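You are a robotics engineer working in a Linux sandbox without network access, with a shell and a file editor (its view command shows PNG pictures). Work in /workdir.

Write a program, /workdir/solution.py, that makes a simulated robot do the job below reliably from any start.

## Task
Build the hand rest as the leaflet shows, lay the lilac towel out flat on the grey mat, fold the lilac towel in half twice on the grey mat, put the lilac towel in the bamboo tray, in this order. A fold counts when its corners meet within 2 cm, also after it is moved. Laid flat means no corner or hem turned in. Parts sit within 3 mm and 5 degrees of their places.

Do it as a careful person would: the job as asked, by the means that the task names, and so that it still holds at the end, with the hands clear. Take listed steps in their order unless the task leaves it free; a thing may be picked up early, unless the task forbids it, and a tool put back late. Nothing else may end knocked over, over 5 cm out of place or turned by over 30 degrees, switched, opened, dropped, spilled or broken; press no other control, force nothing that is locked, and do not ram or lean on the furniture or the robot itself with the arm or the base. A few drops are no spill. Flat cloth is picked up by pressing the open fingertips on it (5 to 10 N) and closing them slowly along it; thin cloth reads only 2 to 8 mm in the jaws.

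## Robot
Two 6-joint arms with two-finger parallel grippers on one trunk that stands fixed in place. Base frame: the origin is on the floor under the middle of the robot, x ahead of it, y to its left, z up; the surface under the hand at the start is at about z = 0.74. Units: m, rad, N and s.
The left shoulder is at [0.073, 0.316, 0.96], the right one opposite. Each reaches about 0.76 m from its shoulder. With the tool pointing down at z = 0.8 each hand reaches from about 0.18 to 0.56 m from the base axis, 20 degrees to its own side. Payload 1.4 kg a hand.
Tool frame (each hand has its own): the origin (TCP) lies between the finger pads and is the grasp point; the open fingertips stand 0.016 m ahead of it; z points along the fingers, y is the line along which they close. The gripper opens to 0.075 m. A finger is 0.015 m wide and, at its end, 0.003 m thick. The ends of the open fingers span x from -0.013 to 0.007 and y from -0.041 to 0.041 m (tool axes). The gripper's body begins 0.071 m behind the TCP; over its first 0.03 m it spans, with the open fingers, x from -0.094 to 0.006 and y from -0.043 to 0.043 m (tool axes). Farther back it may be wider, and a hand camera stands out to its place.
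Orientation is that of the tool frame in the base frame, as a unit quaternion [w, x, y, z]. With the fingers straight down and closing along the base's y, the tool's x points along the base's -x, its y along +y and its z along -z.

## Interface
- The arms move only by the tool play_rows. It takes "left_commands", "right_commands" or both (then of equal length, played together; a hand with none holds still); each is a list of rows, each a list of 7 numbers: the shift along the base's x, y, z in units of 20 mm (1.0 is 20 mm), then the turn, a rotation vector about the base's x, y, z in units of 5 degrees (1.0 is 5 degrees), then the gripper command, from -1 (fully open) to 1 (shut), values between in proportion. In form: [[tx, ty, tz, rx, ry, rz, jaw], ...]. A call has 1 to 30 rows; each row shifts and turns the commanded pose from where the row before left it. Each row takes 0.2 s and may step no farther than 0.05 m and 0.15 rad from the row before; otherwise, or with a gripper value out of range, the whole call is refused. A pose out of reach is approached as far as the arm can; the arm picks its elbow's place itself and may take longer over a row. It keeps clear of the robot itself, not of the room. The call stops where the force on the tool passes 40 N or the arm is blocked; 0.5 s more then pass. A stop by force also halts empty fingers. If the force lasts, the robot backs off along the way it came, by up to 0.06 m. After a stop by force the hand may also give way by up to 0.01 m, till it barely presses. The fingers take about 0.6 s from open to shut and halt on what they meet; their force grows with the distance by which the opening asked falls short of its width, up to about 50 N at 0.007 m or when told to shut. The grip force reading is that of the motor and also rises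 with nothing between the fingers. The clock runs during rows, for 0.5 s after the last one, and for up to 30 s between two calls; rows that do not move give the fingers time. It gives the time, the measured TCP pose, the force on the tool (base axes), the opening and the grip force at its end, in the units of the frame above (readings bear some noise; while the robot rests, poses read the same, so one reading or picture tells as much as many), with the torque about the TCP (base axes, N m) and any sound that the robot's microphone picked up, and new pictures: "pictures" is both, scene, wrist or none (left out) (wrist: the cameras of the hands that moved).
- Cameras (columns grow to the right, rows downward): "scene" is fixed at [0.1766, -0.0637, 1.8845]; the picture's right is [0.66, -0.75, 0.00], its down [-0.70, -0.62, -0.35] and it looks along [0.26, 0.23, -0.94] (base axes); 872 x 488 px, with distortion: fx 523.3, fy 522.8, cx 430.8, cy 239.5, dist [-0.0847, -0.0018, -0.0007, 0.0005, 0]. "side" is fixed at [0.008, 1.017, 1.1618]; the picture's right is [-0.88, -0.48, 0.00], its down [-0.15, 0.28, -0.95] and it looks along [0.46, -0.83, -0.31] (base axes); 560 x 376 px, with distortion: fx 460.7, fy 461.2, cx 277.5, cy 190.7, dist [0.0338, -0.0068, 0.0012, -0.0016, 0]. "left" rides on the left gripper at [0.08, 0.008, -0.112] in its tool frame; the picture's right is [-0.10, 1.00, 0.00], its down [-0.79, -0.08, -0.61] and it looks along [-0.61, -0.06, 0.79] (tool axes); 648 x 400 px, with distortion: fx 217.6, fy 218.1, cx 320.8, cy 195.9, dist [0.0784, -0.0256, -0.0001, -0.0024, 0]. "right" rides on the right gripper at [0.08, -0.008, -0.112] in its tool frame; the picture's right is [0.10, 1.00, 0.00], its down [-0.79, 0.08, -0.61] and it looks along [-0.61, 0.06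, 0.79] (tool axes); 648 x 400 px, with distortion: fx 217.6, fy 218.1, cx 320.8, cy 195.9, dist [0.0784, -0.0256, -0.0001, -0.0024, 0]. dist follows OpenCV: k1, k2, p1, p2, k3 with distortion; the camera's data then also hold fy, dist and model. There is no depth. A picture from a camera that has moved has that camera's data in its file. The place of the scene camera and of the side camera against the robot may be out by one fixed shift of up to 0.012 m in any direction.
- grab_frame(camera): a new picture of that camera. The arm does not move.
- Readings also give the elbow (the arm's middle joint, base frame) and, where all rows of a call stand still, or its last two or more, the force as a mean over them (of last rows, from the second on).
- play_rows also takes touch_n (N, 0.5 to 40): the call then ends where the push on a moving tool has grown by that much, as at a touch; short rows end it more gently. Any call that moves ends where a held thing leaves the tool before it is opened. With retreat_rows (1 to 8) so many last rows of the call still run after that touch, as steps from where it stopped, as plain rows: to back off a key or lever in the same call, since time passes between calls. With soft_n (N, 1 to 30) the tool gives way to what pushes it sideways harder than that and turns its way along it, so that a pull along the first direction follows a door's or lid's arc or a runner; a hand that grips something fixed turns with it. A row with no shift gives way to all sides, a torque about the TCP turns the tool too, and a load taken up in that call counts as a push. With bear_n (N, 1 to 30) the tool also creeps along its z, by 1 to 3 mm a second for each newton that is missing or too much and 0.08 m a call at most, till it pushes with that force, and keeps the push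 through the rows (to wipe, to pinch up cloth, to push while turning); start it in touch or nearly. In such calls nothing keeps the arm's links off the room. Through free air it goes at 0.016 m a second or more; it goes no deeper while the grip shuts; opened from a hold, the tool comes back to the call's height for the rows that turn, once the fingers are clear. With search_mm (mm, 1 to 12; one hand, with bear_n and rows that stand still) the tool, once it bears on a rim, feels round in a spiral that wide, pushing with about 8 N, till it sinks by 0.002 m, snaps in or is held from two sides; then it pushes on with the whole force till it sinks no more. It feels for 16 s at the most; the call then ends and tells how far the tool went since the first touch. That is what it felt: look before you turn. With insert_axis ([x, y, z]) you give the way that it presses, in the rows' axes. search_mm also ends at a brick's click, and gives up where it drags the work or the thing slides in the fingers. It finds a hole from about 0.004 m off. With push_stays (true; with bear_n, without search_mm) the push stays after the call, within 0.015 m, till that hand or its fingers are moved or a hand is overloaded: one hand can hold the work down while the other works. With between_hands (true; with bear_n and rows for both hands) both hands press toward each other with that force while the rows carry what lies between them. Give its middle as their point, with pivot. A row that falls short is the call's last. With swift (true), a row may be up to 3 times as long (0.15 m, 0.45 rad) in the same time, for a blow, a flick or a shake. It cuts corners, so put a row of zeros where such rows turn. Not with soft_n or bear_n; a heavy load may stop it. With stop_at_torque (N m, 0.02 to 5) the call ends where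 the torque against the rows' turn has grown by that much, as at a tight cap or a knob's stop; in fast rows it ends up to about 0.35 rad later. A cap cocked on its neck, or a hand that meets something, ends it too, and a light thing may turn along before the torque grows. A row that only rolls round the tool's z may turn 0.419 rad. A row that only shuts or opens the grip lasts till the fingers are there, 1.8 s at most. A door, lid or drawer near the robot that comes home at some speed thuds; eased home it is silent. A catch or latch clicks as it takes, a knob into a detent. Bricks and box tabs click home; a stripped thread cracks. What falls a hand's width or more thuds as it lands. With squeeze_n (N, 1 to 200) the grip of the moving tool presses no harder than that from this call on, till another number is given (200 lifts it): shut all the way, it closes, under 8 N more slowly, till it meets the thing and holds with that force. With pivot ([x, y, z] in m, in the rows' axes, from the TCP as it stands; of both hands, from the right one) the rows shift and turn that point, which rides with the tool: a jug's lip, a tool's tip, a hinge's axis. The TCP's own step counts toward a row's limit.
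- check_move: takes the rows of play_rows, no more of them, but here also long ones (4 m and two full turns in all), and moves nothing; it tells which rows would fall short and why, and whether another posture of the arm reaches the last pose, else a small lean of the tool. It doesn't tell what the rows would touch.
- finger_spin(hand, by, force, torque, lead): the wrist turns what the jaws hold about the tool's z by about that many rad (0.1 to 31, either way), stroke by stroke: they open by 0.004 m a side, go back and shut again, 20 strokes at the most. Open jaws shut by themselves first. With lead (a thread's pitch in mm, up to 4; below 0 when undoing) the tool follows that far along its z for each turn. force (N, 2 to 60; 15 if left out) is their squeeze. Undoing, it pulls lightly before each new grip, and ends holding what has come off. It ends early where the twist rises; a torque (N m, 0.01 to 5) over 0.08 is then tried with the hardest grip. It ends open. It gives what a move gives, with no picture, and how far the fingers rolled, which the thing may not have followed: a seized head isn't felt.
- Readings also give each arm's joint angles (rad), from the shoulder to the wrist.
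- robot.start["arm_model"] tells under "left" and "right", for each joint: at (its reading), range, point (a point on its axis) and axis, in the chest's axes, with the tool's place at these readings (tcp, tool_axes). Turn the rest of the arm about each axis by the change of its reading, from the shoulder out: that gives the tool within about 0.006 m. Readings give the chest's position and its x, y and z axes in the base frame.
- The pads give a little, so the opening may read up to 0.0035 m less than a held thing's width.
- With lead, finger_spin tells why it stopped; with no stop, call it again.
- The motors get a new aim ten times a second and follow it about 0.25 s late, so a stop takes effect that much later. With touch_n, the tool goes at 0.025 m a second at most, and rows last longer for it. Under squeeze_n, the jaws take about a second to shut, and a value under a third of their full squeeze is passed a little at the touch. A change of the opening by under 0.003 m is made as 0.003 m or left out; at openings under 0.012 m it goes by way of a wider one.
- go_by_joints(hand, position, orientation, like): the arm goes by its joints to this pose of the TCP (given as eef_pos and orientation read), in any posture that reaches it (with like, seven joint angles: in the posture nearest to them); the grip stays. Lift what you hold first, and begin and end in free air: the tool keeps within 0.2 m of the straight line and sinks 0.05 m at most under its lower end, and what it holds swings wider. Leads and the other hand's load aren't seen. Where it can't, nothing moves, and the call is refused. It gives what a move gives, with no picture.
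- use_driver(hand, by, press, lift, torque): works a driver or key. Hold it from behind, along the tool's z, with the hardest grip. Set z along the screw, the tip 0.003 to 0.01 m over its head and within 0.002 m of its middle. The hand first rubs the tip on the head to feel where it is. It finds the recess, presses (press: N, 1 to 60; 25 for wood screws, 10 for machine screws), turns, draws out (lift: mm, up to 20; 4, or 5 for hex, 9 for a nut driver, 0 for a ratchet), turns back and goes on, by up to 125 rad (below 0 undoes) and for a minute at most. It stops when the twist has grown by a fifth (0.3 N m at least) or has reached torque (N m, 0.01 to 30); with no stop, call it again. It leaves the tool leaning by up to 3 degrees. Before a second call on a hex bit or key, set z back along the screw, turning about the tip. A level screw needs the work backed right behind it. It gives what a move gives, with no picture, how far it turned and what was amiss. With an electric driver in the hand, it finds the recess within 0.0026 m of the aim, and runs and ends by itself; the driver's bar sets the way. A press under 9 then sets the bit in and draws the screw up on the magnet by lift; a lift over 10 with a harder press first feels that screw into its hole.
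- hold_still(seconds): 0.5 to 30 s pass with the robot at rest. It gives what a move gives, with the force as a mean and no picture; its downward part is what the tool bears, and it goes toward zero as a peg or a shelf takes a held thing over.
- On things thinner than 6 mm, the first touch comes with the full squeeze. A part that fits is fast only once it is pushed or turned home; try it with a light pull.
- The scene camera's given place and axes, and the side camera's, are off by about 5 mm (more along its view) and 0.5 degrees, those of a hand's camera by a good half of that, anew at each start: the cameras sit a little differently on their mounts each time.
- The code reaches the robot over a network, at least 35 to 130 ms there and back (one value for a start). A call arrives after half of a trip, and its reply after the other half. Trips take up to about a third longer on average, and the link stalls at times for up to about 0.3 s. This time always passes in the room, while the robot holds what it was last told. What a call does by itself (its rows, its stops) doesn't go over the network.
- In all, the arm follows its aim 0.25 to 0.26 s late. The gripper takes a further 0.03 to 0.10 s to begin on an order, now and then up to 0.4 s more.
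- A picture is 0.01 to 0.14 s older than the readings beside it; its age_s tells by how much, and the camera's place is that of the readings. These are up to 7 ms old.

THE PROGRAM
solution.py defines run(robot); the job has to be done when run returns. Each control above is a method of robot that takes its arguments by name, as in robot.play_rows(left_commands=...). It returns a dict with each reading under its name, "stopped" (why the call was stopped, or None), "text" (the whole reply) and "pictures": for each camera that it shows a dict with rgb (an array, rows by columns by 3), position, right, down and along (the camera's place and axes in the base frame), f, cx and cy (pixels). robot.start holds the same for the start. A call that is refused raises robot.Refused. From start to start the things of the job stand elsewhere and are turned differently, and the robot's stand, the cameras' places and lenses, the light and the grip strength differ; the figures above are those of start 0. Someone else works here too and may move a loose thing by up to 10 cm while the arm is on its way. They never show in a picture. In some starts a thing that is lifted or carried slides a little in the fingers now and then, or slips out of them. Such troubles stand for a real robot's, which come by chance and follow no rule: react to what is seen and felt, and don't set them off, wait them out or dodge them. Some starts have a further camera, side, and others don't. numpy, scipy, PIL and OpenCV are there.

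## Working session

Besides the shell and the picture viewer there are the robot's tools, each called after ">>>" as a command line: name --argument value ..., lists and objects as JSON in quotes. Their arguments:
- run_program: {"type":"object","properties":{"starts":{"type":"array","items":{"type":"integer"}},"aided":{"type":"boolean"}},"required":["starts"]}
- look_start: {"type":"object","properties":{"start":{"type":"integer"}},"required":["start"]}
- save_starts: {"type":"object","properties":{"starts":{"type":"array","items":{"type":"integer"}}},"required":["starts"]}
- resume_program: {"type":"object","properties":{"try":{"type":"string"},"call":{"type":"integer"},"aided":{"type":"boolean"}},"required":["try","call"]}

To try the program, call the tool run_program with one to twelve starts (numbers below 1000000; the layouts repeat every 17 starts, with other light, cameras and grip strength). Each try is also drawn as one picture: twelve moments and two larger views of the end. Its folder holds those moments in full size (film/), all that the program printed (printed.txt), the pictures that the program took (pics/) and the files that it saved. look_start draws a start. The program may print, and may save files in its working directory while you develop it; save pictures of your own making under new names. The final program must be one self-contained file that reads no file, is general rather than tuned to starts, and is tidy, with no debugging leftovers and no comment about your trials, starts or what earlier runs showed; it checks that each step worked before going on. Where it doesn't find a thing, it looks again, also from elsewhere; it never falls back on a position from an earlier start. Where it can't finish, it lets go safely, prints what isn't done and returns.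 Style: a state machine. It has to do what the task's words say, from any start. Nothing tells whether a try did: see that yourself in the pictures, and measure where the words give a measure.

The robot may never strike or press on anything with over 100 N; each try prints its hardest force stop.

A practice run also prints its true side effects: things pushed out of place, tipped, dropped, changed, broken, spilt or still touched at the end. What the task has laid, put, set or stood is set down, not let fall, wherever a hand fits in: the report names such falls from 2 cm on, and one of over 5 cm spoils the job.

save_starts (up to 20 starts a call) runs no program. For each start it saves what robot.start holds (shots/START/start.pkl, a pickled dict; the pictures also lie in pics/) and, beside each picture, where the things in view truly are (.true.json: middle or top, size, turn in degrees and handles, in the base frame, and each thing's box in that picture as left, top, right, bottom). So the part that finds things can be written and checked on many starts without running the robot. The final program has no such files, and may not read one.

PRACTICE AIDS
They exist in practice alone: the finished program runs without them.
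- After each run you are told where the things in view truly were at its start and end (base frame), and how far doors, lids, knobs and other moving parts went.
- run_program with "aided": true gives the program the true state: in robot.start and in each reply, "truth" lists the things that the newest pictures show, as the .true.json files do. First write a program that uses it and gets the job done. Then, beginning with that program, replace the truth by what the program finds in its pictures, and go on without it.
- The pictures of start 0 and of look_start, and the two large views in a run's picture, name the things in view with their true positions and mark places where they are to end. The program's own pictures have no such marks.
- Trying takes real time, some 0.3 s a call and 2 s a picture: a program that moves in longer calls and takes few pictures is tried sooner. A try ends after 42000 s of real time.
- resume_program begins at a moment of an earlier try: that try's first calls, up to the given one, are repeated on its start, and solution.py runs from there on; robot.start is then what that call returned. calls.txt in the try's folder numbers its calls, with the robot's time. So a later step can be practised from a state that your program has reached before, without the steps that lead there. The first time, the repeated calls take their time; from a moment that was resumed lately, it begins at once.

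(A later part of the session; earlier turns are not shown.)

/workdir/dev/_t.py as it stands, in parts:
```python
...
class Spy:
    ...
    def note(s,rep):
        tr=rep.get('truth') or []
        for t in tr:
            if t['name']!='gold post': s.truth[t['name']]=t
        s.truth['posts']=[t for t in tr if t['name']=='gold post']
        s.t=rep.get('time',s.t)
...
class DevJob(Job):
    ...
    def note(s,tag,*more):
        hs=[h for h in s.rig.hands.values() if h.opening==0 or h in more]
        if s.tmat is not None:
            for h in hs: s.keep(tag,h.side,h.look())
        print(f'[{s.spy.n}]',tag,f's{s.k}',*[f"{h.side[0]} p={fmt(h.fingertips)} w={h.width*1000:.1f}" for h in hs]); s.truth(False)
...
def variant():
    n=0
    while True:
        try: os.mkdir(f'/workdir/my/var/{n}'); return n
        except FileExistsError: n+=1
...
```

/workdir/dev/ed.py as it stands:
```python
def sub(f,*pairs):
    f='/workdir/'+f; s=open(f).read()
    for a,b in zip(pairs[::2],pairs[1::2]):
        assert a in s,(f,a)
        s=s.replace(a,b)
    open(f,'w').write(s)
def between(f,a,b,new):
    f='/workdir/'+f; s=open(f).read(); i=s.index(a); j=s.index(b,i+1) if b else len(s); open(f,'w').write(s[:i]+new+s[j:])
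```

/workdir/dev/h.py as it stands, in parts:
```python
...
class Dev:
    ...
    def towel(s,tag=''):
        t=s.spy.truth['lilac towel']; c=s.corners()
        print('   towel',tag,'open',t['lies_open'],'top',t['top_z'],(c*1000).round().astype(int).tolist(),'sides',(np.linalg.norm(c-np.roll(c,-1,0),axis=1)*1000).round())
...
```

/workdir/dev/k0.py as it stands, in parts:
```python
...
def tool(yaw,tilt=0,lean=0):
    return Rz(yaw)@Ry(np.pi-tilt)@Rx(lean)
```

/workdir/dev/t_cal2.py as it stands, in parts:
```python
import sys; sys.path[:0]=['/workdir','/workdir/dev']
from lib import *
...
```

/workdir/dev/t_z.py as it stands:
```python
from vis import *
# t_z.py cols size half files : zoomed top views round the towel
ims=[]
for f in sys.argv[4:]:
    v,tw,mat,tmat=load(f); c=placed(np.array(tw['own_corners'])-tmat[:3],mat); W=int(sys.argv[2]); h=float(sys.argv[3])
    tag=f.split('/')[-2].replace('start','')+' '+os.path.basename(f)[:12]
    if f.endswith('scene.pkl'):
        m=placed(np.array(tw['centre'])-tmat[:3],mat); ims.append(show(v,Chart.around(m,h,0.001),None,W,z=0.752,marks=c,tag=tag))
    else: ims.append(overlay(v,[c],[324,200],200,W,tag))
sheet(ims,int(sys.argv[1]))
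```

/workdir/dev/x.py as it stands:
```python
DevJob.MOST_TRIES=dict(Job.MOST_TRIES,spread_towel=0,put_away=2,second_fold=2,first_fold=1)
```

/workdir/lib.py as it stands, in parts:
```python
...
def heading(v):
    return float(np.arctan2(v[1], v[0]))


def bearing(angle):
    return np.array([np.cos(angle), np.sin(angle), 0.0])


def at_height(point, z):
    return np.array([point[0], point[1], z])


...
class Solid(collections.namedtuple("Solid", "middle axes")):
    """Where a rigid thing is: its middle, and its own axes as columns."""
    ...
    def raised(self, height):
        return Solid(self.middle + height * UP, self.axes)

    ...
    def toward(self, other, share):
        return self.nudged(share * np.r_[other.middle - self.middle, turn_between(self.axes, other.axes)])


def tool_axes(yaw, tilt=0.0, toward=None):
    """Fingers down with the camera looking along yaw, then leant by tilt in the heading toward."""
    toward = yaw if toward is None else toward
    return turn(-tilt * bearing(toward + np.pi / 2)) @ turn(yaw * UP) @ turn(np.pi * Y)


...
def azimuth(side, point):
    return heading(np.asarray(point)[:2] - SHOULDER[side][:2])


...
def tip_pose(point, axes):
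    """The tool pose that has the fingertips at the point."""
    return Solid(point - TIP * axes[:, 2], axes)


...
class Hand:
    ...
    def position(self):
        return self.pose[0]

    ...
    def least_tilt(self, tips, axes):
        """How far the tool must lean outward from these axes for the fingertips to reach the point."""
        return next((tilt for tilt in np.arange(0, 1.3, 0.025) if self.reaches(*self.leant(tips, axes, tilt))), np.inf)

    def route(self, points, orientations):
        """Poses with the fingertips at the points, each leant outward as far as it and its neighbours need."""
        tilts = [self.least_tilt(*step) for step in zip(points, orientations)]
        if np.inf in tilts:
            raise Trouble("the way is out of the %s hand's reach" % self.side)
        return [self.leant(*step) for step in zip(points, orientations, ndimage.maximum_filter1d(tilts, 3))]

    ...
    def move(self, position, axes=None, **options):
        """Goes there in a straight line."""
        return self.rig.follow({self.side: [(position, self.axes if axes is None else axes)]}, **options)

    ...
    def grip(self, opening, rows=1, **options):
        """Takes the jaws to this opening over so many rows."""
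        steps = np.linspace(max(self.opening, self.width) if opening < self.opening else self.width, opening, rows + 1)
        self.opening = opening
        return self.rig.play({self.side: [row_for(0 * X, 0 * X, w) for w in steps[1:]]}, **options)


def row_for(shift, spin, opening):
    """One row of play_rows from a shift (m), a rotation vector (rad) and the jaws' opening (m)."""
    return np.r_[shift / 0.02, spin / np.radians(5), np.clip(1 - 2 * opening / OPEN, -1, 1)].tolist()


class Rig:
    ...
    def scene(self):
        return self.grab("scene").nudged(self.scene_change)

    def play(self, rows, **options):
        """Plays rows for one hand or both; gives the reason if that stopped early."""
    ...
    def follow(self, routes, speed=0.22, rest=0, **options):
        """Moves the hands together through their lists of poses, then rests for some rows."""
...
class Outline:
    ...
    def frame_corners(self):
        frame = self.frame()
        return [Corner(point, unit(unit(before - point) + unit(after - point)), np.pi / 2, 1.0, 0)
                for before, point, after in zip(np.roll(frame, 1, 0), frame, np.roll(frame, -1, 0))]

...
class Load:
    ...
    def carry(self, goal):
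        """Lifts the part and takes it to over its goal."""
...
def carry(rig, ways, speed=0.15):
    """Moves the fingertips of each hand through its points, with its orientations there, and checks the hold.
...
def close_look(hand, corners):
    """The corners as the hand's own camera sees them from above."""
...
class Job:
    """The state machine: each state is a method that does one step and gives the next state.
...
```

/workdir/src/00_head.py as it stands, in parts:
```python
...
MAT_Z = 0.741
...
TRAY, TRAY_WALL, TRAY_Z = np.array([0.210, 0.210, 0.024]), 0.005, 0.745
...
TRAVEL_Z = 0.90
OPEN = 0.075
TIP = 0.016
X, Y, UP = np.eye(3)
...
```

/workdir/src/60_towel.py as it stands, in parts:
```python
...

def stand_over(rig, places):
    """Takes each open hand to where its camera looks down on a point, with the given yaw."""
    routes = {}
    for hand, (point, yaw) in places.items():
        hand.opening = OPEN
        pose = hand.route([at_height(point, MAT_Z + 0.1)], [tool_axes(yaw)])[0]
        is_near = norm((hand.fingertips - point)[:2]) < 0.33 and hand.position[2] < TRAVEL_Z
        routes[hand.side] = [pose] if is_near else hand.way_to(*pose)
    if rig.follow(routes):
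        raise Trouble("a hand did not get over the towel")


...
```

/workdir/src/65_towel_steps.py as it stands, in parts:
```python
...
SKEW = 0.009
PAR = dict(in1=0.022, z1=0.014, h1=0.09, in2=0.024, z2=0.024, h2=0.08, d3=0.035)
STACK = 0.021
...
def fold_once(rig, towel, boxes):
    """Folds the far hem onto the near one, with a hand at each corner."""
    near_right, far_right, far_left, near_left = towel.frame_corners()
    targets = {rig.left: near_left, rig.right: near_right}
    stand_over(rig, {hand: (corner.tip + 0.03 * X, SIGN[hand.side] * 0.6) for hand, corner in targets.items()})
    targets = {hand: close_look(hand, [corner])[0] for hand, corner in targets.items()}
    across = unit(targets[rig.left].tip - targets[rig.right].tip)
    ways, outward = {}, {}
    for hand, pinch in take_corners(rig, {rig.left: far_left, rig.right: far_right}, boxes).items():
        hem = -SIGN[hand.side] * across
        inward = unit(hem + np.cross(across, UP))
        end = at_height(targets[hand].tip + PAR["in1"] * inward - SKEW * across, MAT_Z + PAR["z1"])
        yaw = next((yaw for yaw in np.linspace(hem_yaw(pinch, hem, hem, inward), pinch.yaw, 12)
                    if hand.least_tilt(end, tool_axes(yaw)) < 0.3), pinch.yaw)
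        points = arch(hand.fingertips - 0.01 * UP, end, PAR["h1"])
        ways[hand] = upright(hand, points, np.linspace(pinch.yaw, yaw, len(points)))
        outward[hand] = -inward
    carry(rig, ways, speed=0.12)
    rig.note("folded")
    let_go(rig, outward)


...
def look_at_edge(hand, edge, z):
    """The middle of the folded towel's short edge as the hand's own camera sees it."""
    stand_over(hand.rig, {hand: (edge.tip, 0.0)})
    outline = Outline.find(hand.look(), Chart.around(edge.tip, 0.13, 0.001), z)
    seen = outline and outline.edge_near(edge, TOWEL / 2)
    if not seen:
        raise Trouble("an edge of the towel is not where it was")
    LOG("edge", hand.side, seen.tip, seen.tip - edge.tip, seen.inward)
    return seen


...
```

>>> resume_program --try "035_start7" --call 210 --aided true

```text
start 7: the program ran to its end; ended at 396 s after 38 calls; force stops 0; side effects: none; picture: runs/037_start7/film.png
truly, at the start (base frame, m): hand rest foot middle [0.443, 0.247, 0.749], turned -165.0 degrees; wrist cushion middle [0.509, 0.427, 0.76], turned 13.0 degrees; gold post middle [0.282, 0.334, 0.772], turned 173.0 degrees; gold post middle [0.312, 0.422, 0.772], turned 31.0 degrees; gold post middle [0.301, 0.253, 0.772], turned -93.0 degrees; lilac towel middle [0.416, -0.357, 0.761], its own corners [[0.507, -0.294, 0.743], [0.453, -0.402, 0.743], [0.451, -0.466, 0.748], [0.314, -0.263, 0.75]], 32% lying open; grey mat top [0.462, 0.0, 0.741], turned -90.0 degrees; tray top [0.627, -0.33, 0.745], turned -90.0 degrees
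truly, at the end (base frame, m): hand rest foot middle [0.448, 0.316, 0.749], turned 180.0 degrees; wrist cushion middle [0.448, 0.316, 0.821], turned 0.0 degrees; gold post middle [0.449, 0.316, 0.779], turned 166.0 degrees; gold post middle [0.378, 0.316, 0.779], turned 9.0 degrees; gold post middle [0.518, 0.315, 0.779], turned -80.0 degrees; lilac towel middle [0.369, -0.02, 0.748], its own corners [[0.283, -0.157, 0.744], [0.302, -0.16, 0.756], [0.297, 0.113, 0.756], [0.289, 0.126, 0.75]], 50% lying open; grey mat top [0.462, 0.0, 0.741], turned -90.0 degrees; tray top [0.627, -0.33, 0.745], turned -90.0 degrees
```

```bash
cd /workdir && cat runs/037_start7/log.txt | cut -c1-200
```

```text
resumed /workdir/my/state/7_320.7.pkl 320.7
== survey_towel call 210 t=320.7 real=0
[212] tray 0.556 (634 -333) 0
[212] rectangle (290 294 303 289) 0.00884 -0.0264
   s1 area 1.01
     T open 0.97 (298 -157 752) (584 -171 749) (594 126 744) (297 126 749) gaps 
== first_fold call 212 t=327.3 real=8
[214] look left (299 128 745) (-0 -0 -0) 0.892
[215] look right (298 -160 745) (-6 2 -0) 0.69
[217] look left (595 128 745) (-7 4 -0) 0.918
[218] look right (588 -174 745) (-5 -5 -0) 0.847
[227] pinched s3 l p=(580 111 750) w=2.3 r p=(573 -157 751) w=2.1
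     T open 0.96 (298 -157 752) (574 -157 754) (580 113 754) (298 126 749) gaps [276, 391, 283, 271, 395, 282]
[229] off (0 -0 -0) (1 1 -0)
[231] folded s5 l p=(315 103 755) w=2.1 r p=(315 -153 755) w=2.1
     T open 0.5 (291 -157 744) (314 -153 759) (313 103 758) (298 126 750) gaps [23, 260, 283, 256, 279, 27]
== survey_towel call 233 t=355.9 real=94
[236] tray 0.558 (634 -333) 0
[236] rectangle (150 301 153 295) 0.0117 -0.0467
   s6 area 0.53
     T open 0.5 (291 -157 744) (310 -160 756) (306 113 756) (298 126 750) gaps [19, 270, 283, 273, 286, 15]
== second_fold call 236 t=365.0 real=102
[236] scene edges (367 -171 745) (373 127 745)
[239] trouble s6
     T open 0.5 (291 -157 744) (310 -160 756) (306 113 756) (298 126 750) gaps [19, 270, 283, 273, 286, 15]
second fold: an edge of the towel is not where it was
== recover call 239 t=373.0 real=110
== survey_towel call 241 t=380.6 real=116
[242] tray 0.557 (634 -333) 0
[242] rectangle (150 301 152 295) 0.0102 -0.0488
   s7 area 0.53
     T open 0.5 (291 -157 744) (310 -160 756) (306 113 756) (298 126 750) gaps [19, 270, 283, 273, 286, 15]
== second_fold call 242 t=380.6 real=118
[242] scene edges (367 -171 745) (373 127 745)
[245] trouble s7
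     T open 0.5 (291 -157 744) (310 -160 756) (306 113 756) (298 126 750) gaps [19, 270, 283, 273, 286, 15]
second fold: an edge of the towel is not where it was
== recover call 245 t=388.5 real=124
== survey_towel call 247 t=396.1 real=130
[248] tray 0.555 (634 -333) 0
[248] rectangle (149 301 153 295) 0.0101 -0.0479
   s8 area 0.53
     T open 0.5 (291 -157 744) (310 -160 756) (306 113 756) (298 126 750) gaps [19, 270, 283, 273, 286, 15]
Not done: fold the towel again, put the towel in the tray
```

```bash
cd /workdir && ls runs/037_start7/pics | tail -12; grep -n "grab_frame" runs/037_start7/calls.txt | tail -5
```

```text
268_right.json
268_right.png
274_scene.json
274_scene.png
277_left.json
277_left.png
280_scene.json
280_scene.png
283_left.json
283_left.png
286_scene.json
286_scene.png
236:236 365.1 s grab_frame
239:239 373.1 s grab_frame
242:242 380.7 s grab_frame
245:245 388.6 s grab_frame
248:248 396.2 s grab_frame
```

View /workdir/runs/037_start7/pics/277_left.png

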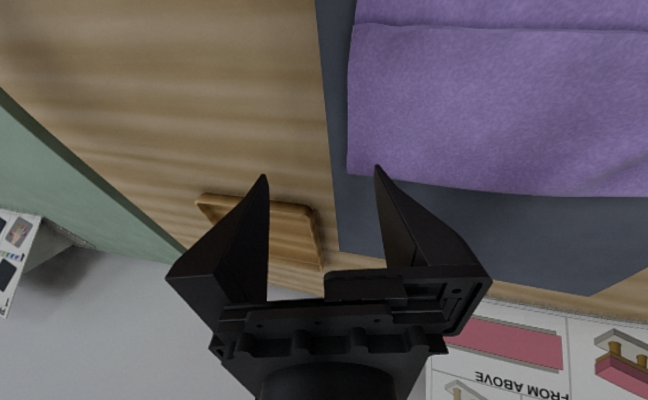

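```bash
cd /workdir && cat > /tmp/e1.py <<'E'
import sys; sys.path.insert(0,'/workdir/dev')
from ed import *
sub('src/60_towel.py',"def stand_over(rig, places):","def stand_over(rig, places, height=0.1):",
"""        pose = hand.route([at_height(point, MAT_Z + 0.1)], [tool_axes(yaw)])[0]
""","""        tips = at_height(point, MAT_Z + height)
        tips -= 0.1 * min(0.6, hand.least_tilt(tips, tool_axes(yaw))) * bearing(azimuth(hand.side, tips))
        pose = hand.route([tips], [tool_axes(yaw)])[0]
""","hand.position[2] < TRAVEL_Z\n","hand.position[2] < TRAVEL_Z + 0.02\n")
sub('src/65_towel_steps.py',"{hand: (edge.tip, 0.0)})","{hand: (edge.tip, 0.0)}, 0.14)",
"""targets[hand].tip + PAR["in1"] * inward - SKEW * across""","""targets[hand].tip + PAR["x1"] * np.cross(across, UP) + PAR[hand.side] * across""",
"in1=0.022,","x1=0.007, left=-0.019, right=0.002,")
E
python3 /tmp/e1.py && cat > b.sh <<'E'
#!/bin/bash
cd /workdir; cat dev/j.py dev/x.py > dev/_t.py; ./build.sh dev/_t.py
E
chmod +x b.sh; ./b.sh
```

```text
2336 solution.py
```

>>> resume_program --try "035_start7" --call 210 --aided true

```text
start 7: the program ran to its end; ended at 443 s after 67 calls; force stops 1, the hardest at 40 N; side effects: none; picture: runs/038_start7/film.png
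truly, at the start (base frame, m): hand rest foot middle [0.443, 0.247, 0.749], turned -165.0 degrees; wrist cushion middle [0.509, 0.427, 0.76], turned 13.0 degrees; gold post middle [0.282, 0.334, 0.772], turned 173.0 degrees; gold post middle [0.312, 0.422, 0.772], turned 31.0 degrees; gold post middle [0.301, 0.253, 0.772], turned -93.0 degrees; lilac towel middle [0.416, -0.357, 0.761], its own corners [[0.507, -0.294, 0.743], [0.453, -0.402, 0.743], [0.451, -0.466, 0.748], [0.314, -0.263, 0.75]], 32% lying open; grey mat top [0.462, 0.0, 0.741], turned -90.0 degrees; tray top [0.627, -0.33, 0.745], turned -90.0 degrees
truly, at the end (base frame, m): hand rest foot middle [0.448, 0.316, 0.749], turned 180.0 degrees; wrist cushion middle [0.448, 0.316, 0.821], turned 0.0 degrees; gold post middle [0.449, 0.316, 0.779], turned 166.0 degrees; gold post middle [0.518, 0.315, 0.779], turned -80.0 degrees; lilac towel middle [0.62, -0.311, 0.759], its own corners [[0.519, -0.288, 0.777], [0.565, -0.398, 0.748], [0.558, -0.394, 0.752], [0.552, -0.379, 0.759]], 32% lying open; grey mat top [0.462, 0.0, 0.741], turned -90.0 degrees; tray top [0.627, -0.33, 0.745], turned -90.0 degrees
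```

```bash
cd /workdir && grep -v -E "tray|rectangle" runs/038_start7/log.txt | cut -c1-200 | tail -n +5; python3 dev/s_f.py 038
```

```text
== first_fold call 212 t=327.5 real=7
[214] look left (299 128 745) (-0 -0 -0) 0.899
[215] look right (298 -160 745) (-5 2 -0) 0.672
[217] look left (596 127 745) (-6 3 -0) 0.919
[218] look right (588 -174 745) (-5 -4 -0) 0.881
[227] pinched s3 l p=(582 109 752) w=2.5 r p=(574 -157 752) w=2.3
     T open 0.96 (298 -157 752) (574 -158 755) (581 110 752) (298 126 749) gaps [275, 389, 283, 269, 396, 283]
[229] off (2 -1 1) (0 0 -0)
[231] folded s5 l p=(308 107 756) w=2.3 r p=(306 -158 755) w=1.7
     T open 0.48 (292 -158 744) (305 -157 759) (308 110 756) (298 127 747) gaps [13, 268, 285, 267, 284, 19]
== survey_towel call 233 t=362.0 real=128
   s6 area 0.52
     T open 0.5 (292 -158 744) (301 -163 754) (300 119 756) (298 127 749) gaps [10, 277, 285, 282, 290, 8]
== second_fold call 236 t=371.0 real=137
[236] scene edges (366 -171 745) (372 127 745)
[238] edge left (369 -168 745) (-4 3 0) (5 1000 0)
[240] edge left (373 127 745) (-3 0 0) (-2 -1000 0)
   !stop 244 stopped in row 10 (left hand): the held thing left the tool; the commanded pose is now the measured one
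[247] pinched s7 l p=(371 111 760) w=4.2
     T open 0.49 (292 -158 744) (301 -163 754) (300 114 768) (298 126 752) gaps [10, 272, 284, 277, 289, 12]
[249] off (-0 1 -0)
[250] folded s8 l p=(369 -143 765) w=4.2
     T open 0.26 (292 -158 744) (300 -165 753) (303 -165 767) (301 -152 769) gaps [11, 13, 10, 2, 13, 13]
== survey_towel call 252 t=397.7 real=208
   s9 area 0.28
     T open 0.26 (292 -158 744) (300 -165 750) (302 -167 756) (299 -152 764) gaps [11, 14, 9, 2, 13, 15]
== put_away call 255 t=405.2 real=215
[257] edge right (375 -171 745) (10 7 0) (-11 1000 0)
   !stop 261 stopped in row 5 (right hand): the force on the tool passed its limit at 40 N (the readings are from after the stop); the commanded pose is now the me
[264] pinched s10 r p=(377 -152 768) w=7.8
     T open 0.25 (298 -164 745) (305 -168 758) (308 -172 768) (304 -157 768) gaps [8, 13, 9, 4, 11, 15]
[266] off (1 0 -3)
[268] off (-1 -0 1)
[270] over s12 r p=(634 -254 937) w=6.7
     T open 0.12 (526 -286 790) (560 -269 935) (563 -265 951) (559 -253 940) gaps [38, 42, 46, 5, 16, 12]
[272] off (1 -0 1)
[273] down s13 r p=(635 -379 767) w=6.7
     T open 0.31 (526 -289 777) (572 -398 752) (566 -396 760) (560 -382 765) gaps [118, 114, 99, 6, 19, 15]
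== survey_towel call 275 t=438.2 real=323
   s14 area 0.30
     T open 0.32 (526 -289 777) (571 -399 748) (564 -395 752) (558 -380 759) gaps [119, 112, 96, 8, 23, 16]
[277] beyond 0.00236

  7 flat nl 297,126 fl 297,0 fr 287,-297 nr 1,-283 | F1h L 10,-17 R 13,1 | F1 L 2,-8 R 9,-5 (moved 1,1 -6,-1)
      sec fold 8,-7,9 11,-7,23 9,6,25  G13
      sec area 8,-7,6 10,-9,12 7,6,20  G15
      put pinc 7,-4,13 10,-8,23 6,7,23  G15
      put over 34,17,145 37,21,161 33,33,150  G46
      put down 46,-109,-25 40,-107,-17 34,-93,-12  G118
      put area 45,-110,-29 38,-106,-25 32,-91,-18  G118
```

```bash
cd /workdir && awk '/^--- 258 /,/^--- 265 /' runs/038_start7/texts.txt | grep -E "^---|right_(eef|force|width|orient|finger)|stopped|sank|crept|mm|time" | cut -c1-220; python3 dev/t_z.py 3 480 0.12 runs/038_start7/s009*.pkl runs/038_start7/s010*.pkl runs/038_start7/s014*.pkl
```

```text
--- 258 play_rows {'right_commands': 6}
time: 411.2
right_eef_pos: [0.3589, -0.1606, 0.7907]
right_orientation: [0.28, 0.05, 0.938, 0.198]
right_force: [-0.6, 0.8, 2.1]
right_width: 0.0529
right_finger_force: 0.1
--- 259 play_rows {'right_commands': 1, 'touch_n': 4}
time: 412.9
right_eef_pos: [0.3581, -0.1596, 0.7748]
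right_orientation: [0.277, 0.05, 0.938, 0.202]
right_force: [-3.8, -1.1, 6.3]
right_width: 0.0529
right_finger_force: 0.0
stopped in row 1 (right hand): the force on the tool changed by as much as was asked; the commanded pose now lies on the row's line, as far along as the tool got
--- 260 play_rows {'right_commands': 2, 'bear_n': 7.0, 'squeeze_n': 200}
time: 413.9
right_eef_pos: [0.3583, -0.1601, 0.7746]
right_orientation: [0.277, 0.053, 0.938, 0.202]
right_force: [-5.4, -2.9, 10.2]
right_width: 0.0529
right_finger_force: 0.1
--- 261 play_rows {'right_commands': 10, 'bear_n': 7.0}
time: 415.5
right_eef_pos: [0.3593, -0.1549, 0.7728]
right_orientation: [0.27, 0.07, 0.921, 0.271]
right_force: [-2.6, -2.8, 5.0]
right_width: 0.0309
right_finger_force: 0.0
stopped in row 5 (right hand): the force on the tool passed its limit at 40 N (the readings are from after the stop); the commanded pose is now the measured one
--- 262 play_rows {'right_commands': 2}
time: 421.3
right_eef_pos: [0.3631, -0.1535, 0.7763]
right_orientation: [0.28, 0.067, 0.917, 0.275]
right_force: [0.1, -0.3, 0.8]
right_width: 0.0078
right_finger_force: 25.6
--- 263 play_rows {'right_commands': 2}
time: 422.3
right_eef_pos: [0.3595, -0.1543, 0.7874]
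right_orientation: [0.271, 0.07, 0.921, 0.271]
right_force: [0.4, -0.1, -2.2]
right_width: 0.0078
right_finger_force: 24.4
--- 264 grab_frame {'camera': 'right'}
--- 265 play_rows {'right_commands': 11}
```

View /workdir/my/a.png

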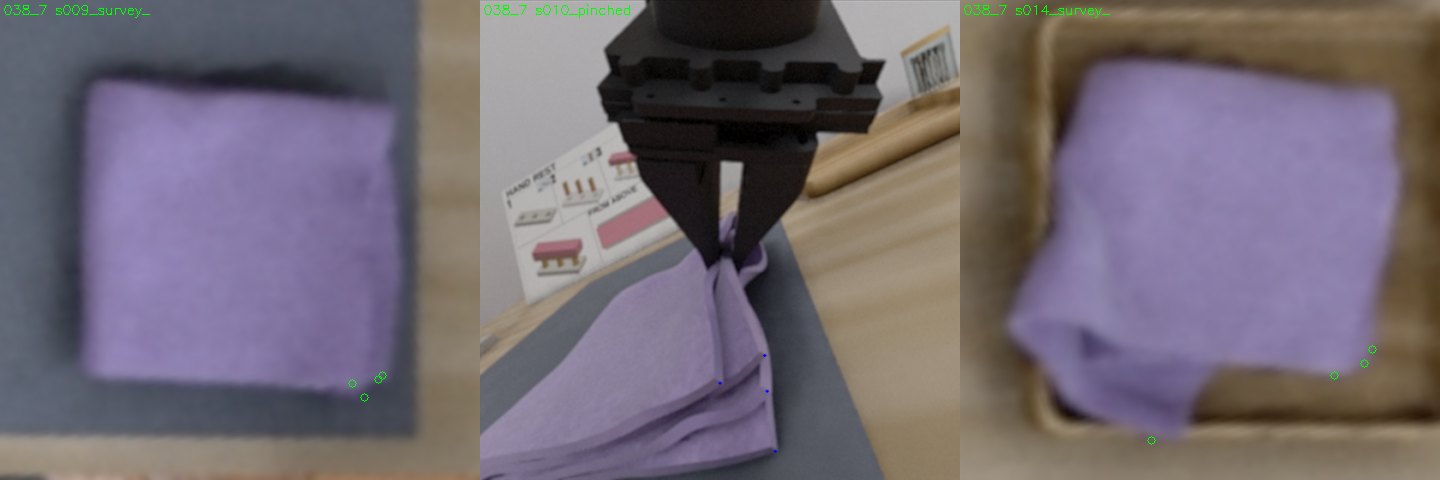

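```bash
cd /workdir && cat > dev/x.py <<'E'
DevJob.MOST_TRIES=dict(Job.MOST_TRIES,spread_towel=0,put_away=1,second_fold=2,first_fold=1)
def peeled(tool, inward, level, length=0.185):
    tips = tool.points(TIP * UP)
    angles = np.linspace(0, np.pi / 2, 7)[:, None]
    points = tips + length * (inward * (1 - np.cos(angles) + np.sin(angles)) / 2 + UP * np.sin(angles))
    orientations = [tool.toward(Solid(tips, level), share).axes for share in np.linspace(0, 1, 7)]
    return np.vstack([points, points[-1] + 0.045 * UP]), orientations + [level]
def put_in_tray(rig, towel, tray, mat, boxes):
    hand=rig.right; corner=towel.frame_corners()[0]; yaw=heading(corner.inward)
    stand_over(rig,{hand:(corner.tip+0.02*corner.inward,yaw)})
    rig.note('look',hand)
    corner,=close_look(hand,[corner])
    tilt=0.3; axes=tool_axes(yaw,tilt); point=at_height(corner.tip+0.023*corner.inward,MAT_Z)
    rig.follow({'right':[tip_pose(point+h*UP,axes) for h in (0.05,0.03)]})
    hand.move(*tip_pose(point-0.012*UP,axes),touch_n=4)
    LOG('touch',hand.fingertips)
    rig.play({'right':[row_for(0*X,0*X,OPEN)]*2},bear_n=3,squeeze_n=200)
    rig.note('down',hand)
    hand.grip(0.0,rows=14,bear_n=3); hand.grip(0.0,rows=2)
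    hand.move(*hand.pose.raised(0.015),speed=0.05)
    rig.note('pinched')
    points, orientations = peeled(hand.pose.raised(-0.01), corner.inward, axes)
    carry(rig, {hand: (points[1:], orientations[1:])}, speed=0.12)
    rig.note('over')
    inward=bearing(tray.yaw+np.pi/4); axes=tool_axes(heading(inward),tilt)
    end=tip_pose(at_height(tray.middle-0.083*inward,TRAY_Z+0.006),axes)
    points, orientations = peeled(end, inward, axes)
    carry(rig, {hand: (np.linspace(hand.fingertips, points[-1], 4)[1:], [orientations[-1]] * 3)})
    rig.scene(); rig.note("over")
    carry(rig, {hand: (points[-2::-1], orientations[-2::-1])}, speed=0.1)
    rig.note("down")
    hand.grip(0.05,rows=5); hand.move(*hand.pose.raised(0.08),speed=0.1)
E
./b.sh
```

```text
2367 solution.py
```

>>> resume_program --try "038_start7" --call 252 --aided true

```text
start 7: the program ran to its end; ended at 446 s after 28 calls; force stops 0; side effects: none; picture: runs/039_start7/film.png
truly, at the start (base frame, m): hand rest foot middle [0.443, 0.247, 0.749], turned -165.0 degrees; wrist cushion middle [0.509, 0.427, 0.76], turned 13.0 degrees; gold post middle [0.282, 0.334, 0.772], turned 173.0 degrees; gold post middle [0.312, 0.422, 0.772], turned 31.0 degrees; gold post middle [0.301, 0.253, 0.772], turned -93.0 degrees; lilac towel middle [0.416, -0.357, 0.761], its own corners [[0.507, -0.294, 0.743], [0.453, -0.402, 0.743], [0.451, -0.466, 0.748], [0.314, -0.263, 0.75]], 32% lying open; grey mat top [0.462, 0.0, 0.741], turned -90.0 degrees; tray top [0.627, -0.33, 0.745], turned -90.0 degrees
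truly, at the end (base frame, m): hand rest foot middle [0.448, 0.316, 0.749], turned 180.0 degrees; wrist cushion middle [0.448, 0.316, 0.821], turned 0.0 degrees; gold post middle [0.449, 0.316, 0.779], turned 166.0 degrees; gold post middle [0.518, 0.315, 0.779], turned -80.0 degrees; lilac towel middle [0.625, -0.339, 0.764], its own corners [[0.548, -0.391, 0.756], [0.552, -0.398, 0.759], [0.554, -0.402, 0.765], [0.557, -0.397, 0.787]], 23% lying open; grey mat top [0.462, 0.0, 0.741], turned -90.0 degrees; tray top [0.627, -0.33, 0.745], turned -90.0 degrees
```

```bash
cd /workdir && grep -v -E "tray|rectangle" runs/039_start7/log.txt | cut -c1-200 | tail -n +3; python3 dev/t_z.py 4 400 0.13 runs/039_start7/s00[2-9]*.pkl
```

```text
   s1 area 0.28
     T open 0.26 (292 -158 744) (300 -165 750) (302 -167 756) (299 -152 764) gaps [11, 14, 9, 2, 13, 15]
== put_away call 255 t=405.2 real=9
[257] look s2 r p=(305 -165 843) w=75.0
     T open 0.26 (292 -158 744) (300 -165 750) (302 -167 756) (299 -152 764) gaps [11, 14, 9, 2, 13, 15]
[258] look right (290 -159 745) (-1 19 -0) 0.708
[260] touch (311 -148 744)
[262] down s3 r p=(311 -147 744) w=75.0
     T open 0.27 (292 -158 744) (301 -168 750) (304 -171 754) (298 -152 763) gaps [14, 18, 8, 4, 16, 20]
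[266] pinched s4 r p=(312 -147 757) w=10.3
     T open 0.22 (297 -157 776) (300 -161 774) (302 -163 773) (305 -150 792) gaps [5, 7, 10, 2, 12, 13]
[268] off (-1 0 -0)
[269] over s5 r p=(471 -53 977) w=10.3
     T open 0.14 (455 -62 995) (457 -66 993) (459 -68 993) (463 -55 1012) gaps [4, 7, 10, 2, 12, 13]
[271] off (2 1 1)
[273] over s7 r p=(709 -260 982) w=9.7
     T open 0.14 (685 -268 986) (688 -272 987) (690 -274 988) (683 -263 1004) gaps [5, 7, 5, 2, 10, 13]
[275] off (5 1 1)
[276] down s8 r p=(580 -390 752) w=9.0
     T open 0.2 (565 -397 770) (568 -400 769) (570 -402 769) (573 -391 788) gaps [4, 7, 9, 2, 10, 11]
== survey_towel call 278 t=441.2 real=193
   s9 area 0.23
     T open 0.23 (554 -392 756) (558 -399 759) (560 -403 765) (563 -398 787) gaps [8, 12, 10, 4, 5, 5]
[280] beyond -0.00715
```

View /workdir/my/a.png

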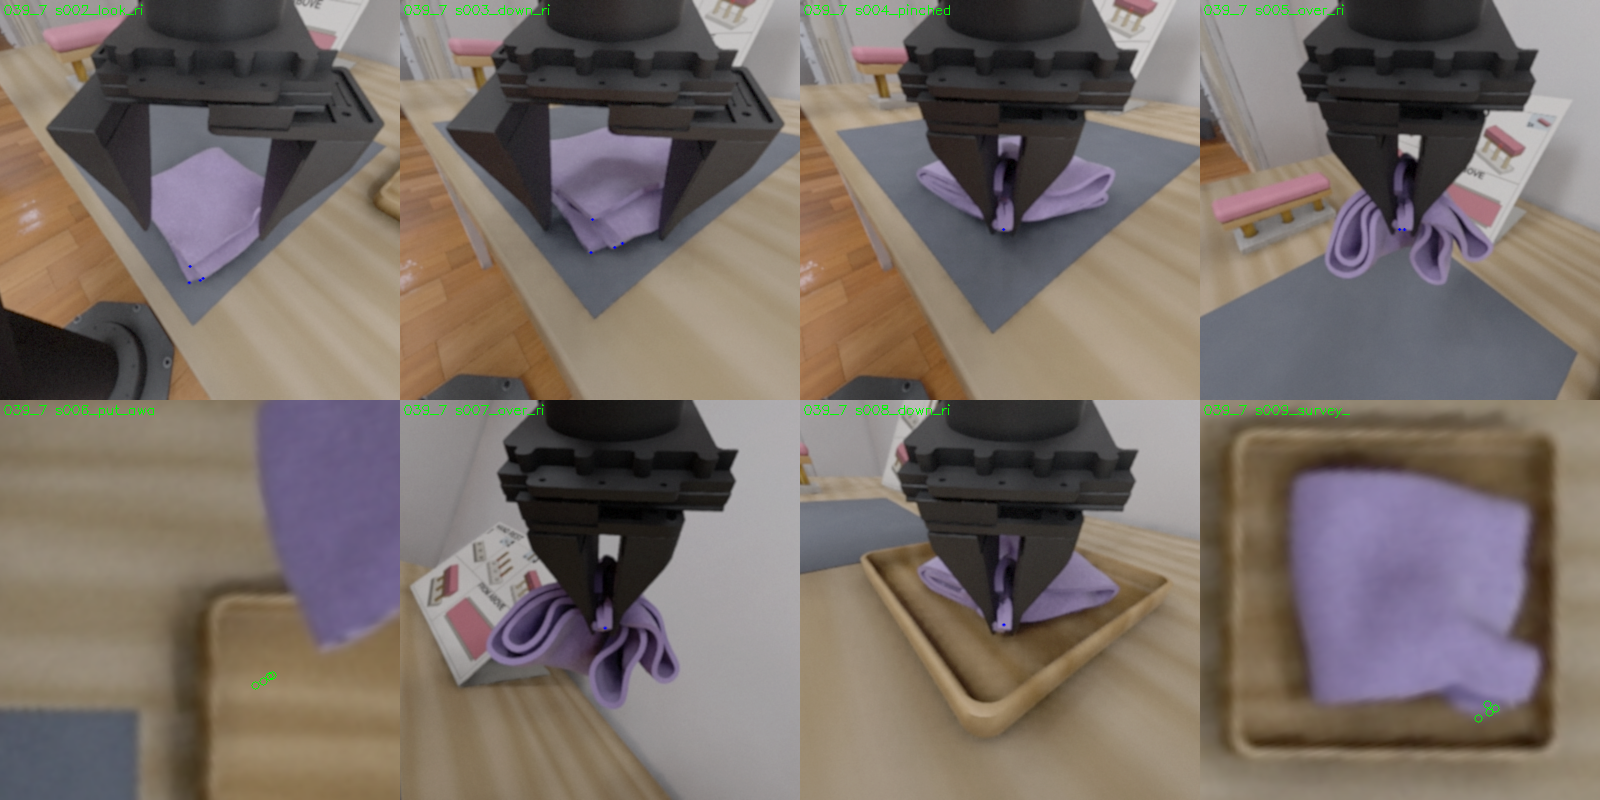

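```bash
cd /workdir && cat > dev/x.py <<'E'
DevJob.MOST_TRIES=dict(Job.MOST_TRIES,spread_towel=0,put_away=1,second_fold=2,first_fold=1)
V=[dict(d=0.023,L=0.22,e=0.095),dict(d=0.014,L=0.225,e=0.10)][variant()%2]
def put_in_tray(rig, towel, tray, mat, boxes):
    hand=rig.right; corner=towel.frame_corners()[0]; yaw=heading(corner.inward); LOG(V)
    stand_over(rig,{hand:(corner.tip+0.02*corner.inward,yaw)})
    seen,=close_look(hand,[corner])
    tilt=0.15; axes=tool_axes(yaw,tilt); point=at_height(seen.tip+V['d']*corner.inward,MAT_Z)
    rig.follow({'right':[tip_pose(point+h*UP,axes) for h in (0.05,0.03)]})
    hand.move(*tip_pose(point-0.012*UP,axes),touch_n=4)
    LOG('touch',hand.fingertips)
    rig.play({'right':[row_for(0*X,0*X,OPEN)]*2},bear_n=3,squeeze_n=200)
    hand.grip(0.0,rows=14,bear_n=3); hand.grip(0.0,rows=2)
    hand.move(*hand.pose.raised(0.015),speed=0.05)
    rig.note('pinched')
    points=np.linspace(hand.fingertips,at_height(point+0.12*corner.inward,MAT_Z+0.25),6)[1:]
    carry(rig, {hand: (points, [axes]*5)}, speed=0.12)
    inward=bearing(tray.yaw+np.pi/4); axes=tool_axes(heading(inward),tilt)
    end=at_height(tray.middle-V['e']*inward,TRAY_Z+0.004)
    points=np.array([end+u*V['L']*inward+h*UP for u,h in ((1,0.25),(1,0.21),(0.8,0.165),(0.6,0.12),(0.4,0.075),(0.2,0.03),(0.1,0.014),(0,0))])
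    carry(rig, {hand: (np.linspace(hand.fingertips, points[0], 4)[1:], [axes] * 3)})
    rig.note("over")
    carry(rig, {hand: (points[1:], [axes]*7)}, speed=0.1)
    rig.note("down")
    hand.grip(0.05,rows=5); hand.move(*hand.pose.raised(0.08),speed=0.1)
    stand_over(rig,{hand:(end,0.7)}); rig.note('after',hand)
E
./b.sh; ls my/var | wc -l
```

```text
2360 solution.py
4
```

>>> resume_program --try "038_start7" --call 252 --aided true

```text
start 7: the program ran to its end; ended at 450 s after 26 calls; force stops 0; side effects: none; picture: runs/040_start7/film.png
truly, at the start (base frame, m): hand rest foot middle [0.443, 0.247, 0.749], turned -165.0 degrees; wrist cushion middle [0.509, 0.427, 0.76], turned 13.0 degrees; gold post middle [0.282, 0.334, 0.772], turned 173.0 degrees; gold post middle [0.312, 0.422, 0.772], turned 31.0 degrees; gold post middle [0.301, 0.253, 0.772], turned -93.0 degrees; lilac towel middle [0.416, -0.357, 0.761], its own corners [[0.507, -0.294, 0.743], [0.453, -0.402, 0.743], [0.451, -0.466, 0.748], [0.314, -0.263, 0.75]], 32% lying open; grey mat top [0.462, 0.0, 0.741], turned -90.0 degrees; tray top [0.627, -0.33, 0.745], turned -90.0 degrees
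truly, at the end (base frame, m): hand rest foot middle [0.448, 0.316, 0.749], turned 180.0 degrees; wrist cushion middle [0.448, 0.316, 0.821], turned 0.0 degrees; gold post middle [0.449, 0.316, 0.779], turned 166.0 degrees; gold post middle [0.378, 0.316, 0.779], turned 9.0 degrees; lilac towel middle [0.628, -0.335, 0.762], its own corners [[0.555, -0.398, 0.76], [0.558, -0.406, 0.762], [0.554, -0.408, 0.769], [0.549, -0.392, 0.78]], 24% lying open; grey mat top [0.462, 0.0, 0.741], turned -90.0 degrees; tray top [0.627, -0.33, 0.745], turned -90.0 degrees
```

>>> resume_program --try "038_start7" --call 252 --aided true

```text
start 7: the program ran to its end; ended at 456 s after 26 calls; force stops 0; side effects: none; picture: runs/041_start7/film.png
truly, at the start (base frame, m): hand rest foot middle [0.443, 0.247, 0.749], turned -165.0 degrees; wrist cushion middle [0.509, 0.427, 0.76], turned 13.0 degrees; gold post middle [0.282, 0.334, 0.772], turned 173.0 degrees; gold post middle [0.312, 0.422, 0.772], turned 31.0 degrees; gold post middle [0.301, 0.253, 0.772], turned -93.0 degrees; lilac towel middle [0.416, -0.357, 0.761], its own corners [[0.507, -0.294, 0.743], [0.453, -0.402, 0.743], [0.451, -0.466, 0.748], [0.314, -0.263, 0.75]], 32% lying open; grey mat top [0.462, 0.0, 0.741], turned -90.0 degrees; tray top [0.627, -0.33, 0.745], turned -90.0 degrees
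truly, at the end (base frame, m): hand rest foot middle [0.448, 0.316, 0.749], turned 180.0 degrees; wrist cushion middle [0.448, 0.316, 0.821], turned 0.0 degrees; gold post middle [0.449, 0.316, 0.779], turned 166.0 degrees; gold post middle [0.378, 0.316, 0.779], turned 9.0 degrees; lilac towel middle [0.628, -0.336, 0.761], its own corners [[0.549, -0.393, 0.757], [0.554, -0.402, 0.759], [0.553, -0.406, 0.764], [0.55, -0.394, 0.784]], 23% lying open; grey mat top [0.462, 0.0, 0.741], turned -90.0 degrees; tray top [0.627, -0.33, 0.745], turned -90.0 degrees
```

```bash
cd /workdir && for r in 040 041; do grep -v -E "tray|rectangle|off" runs/${r}_start7/log.txt | cut -c1-200 | tail -n +6; done; python3 dev/t_z.py 4 400 0.13 runs/04[01]_start7/s00[2456]*.pkl
```

```text
[255] {'d': 0.023, 'L': 0.22, 'e': 0.095}
[257] look right (290 -159 745) (-0 19 -0) 0.678
[259] touch (308 -143 746)
[264] pinched s2 r p=(310 -145 759) w=9.0
     T open 0.22 (295 -155 775) (297 -160 771) (299 -161 776) (303 -150 794) gaps [5, 7, 9, 2, 11, 11]
[269] over s3 r p=(726 -243 999) w=8.6
     T open 0.14 (704 -250 1000) (708 -254 999) (705 -256 1005) (696 -246 1019) gaps [5, 6, 8, 3, 14, 13]
[272] down s4 r p=(578 -397 753) w=8.2
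     T open 0.2 (564 -402 772) (567 -406 767) (568 -407 772) (572 -397 790) gaps [5, 6, 9, 1, 10, 10]
[276] after s5 r p=(555 -398 843) w=74.5
     T open 0.24 (561 -399 760) (564 -407 762) (560 -409 769) (555 -393 780) gaps [8, 10, 8, 4, 16, 16]
== survey_towel call 276 t=445.4 real=262
   s6 area 0.23
     T open 0.24 (561 -399 760) (564 -407 762) (560 -409 769) (555 -393 780) gaps [8, 10, 8, 4, 16, 16]
[278] beyond -0.0171
[255] {'d': 0.014, 'L': 0.225, 'e': 0.1}
[257] look right (290 -159 745) (-1 19 -0) 0.647
[259] touch (301 -149 743)
[264] pinched s2 r p=(301 -147 755) w=8.4
     T open 0.22 (291 -154 767) (295 -155 768) (294 -158 772) (300 -145 793) gaps [4, 4, 12, 3, 11, 14]
[269] over s3 r p=(725 -244 1001) w=7.8
     T open 0.15 (709 -248 1000) (712 -249 1003) (707 -251 1007) (697 -242 1024) gaps [3, 3, 13, 5, 16, 13]
[272] down s4 r p=(569 -402 749) w=7.3
     T open 0.22 (560 -405 762) (563 -406 763) (563 -408 769) (567 -397 787) gaps [3, 4, 10, 1, 9, 11]
[276] after s5 r p=(550 -401 841) w=74.8
     T open 0.23 (555 -394 757) (560 -403 759) (559 -407 764) (556 -395 784) gaps [10, 13, 1, 4, 8, 12]
== survey_towel call 276 t=451.0 real=281
   s6 area 0.23
     T open 0.23 (555 -394 757) (560 -403 759) (559 -407 764) (556 -395 784) gaps [10, 13, 1, 4, 8, 12]
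[278] beyond -0.0151
```

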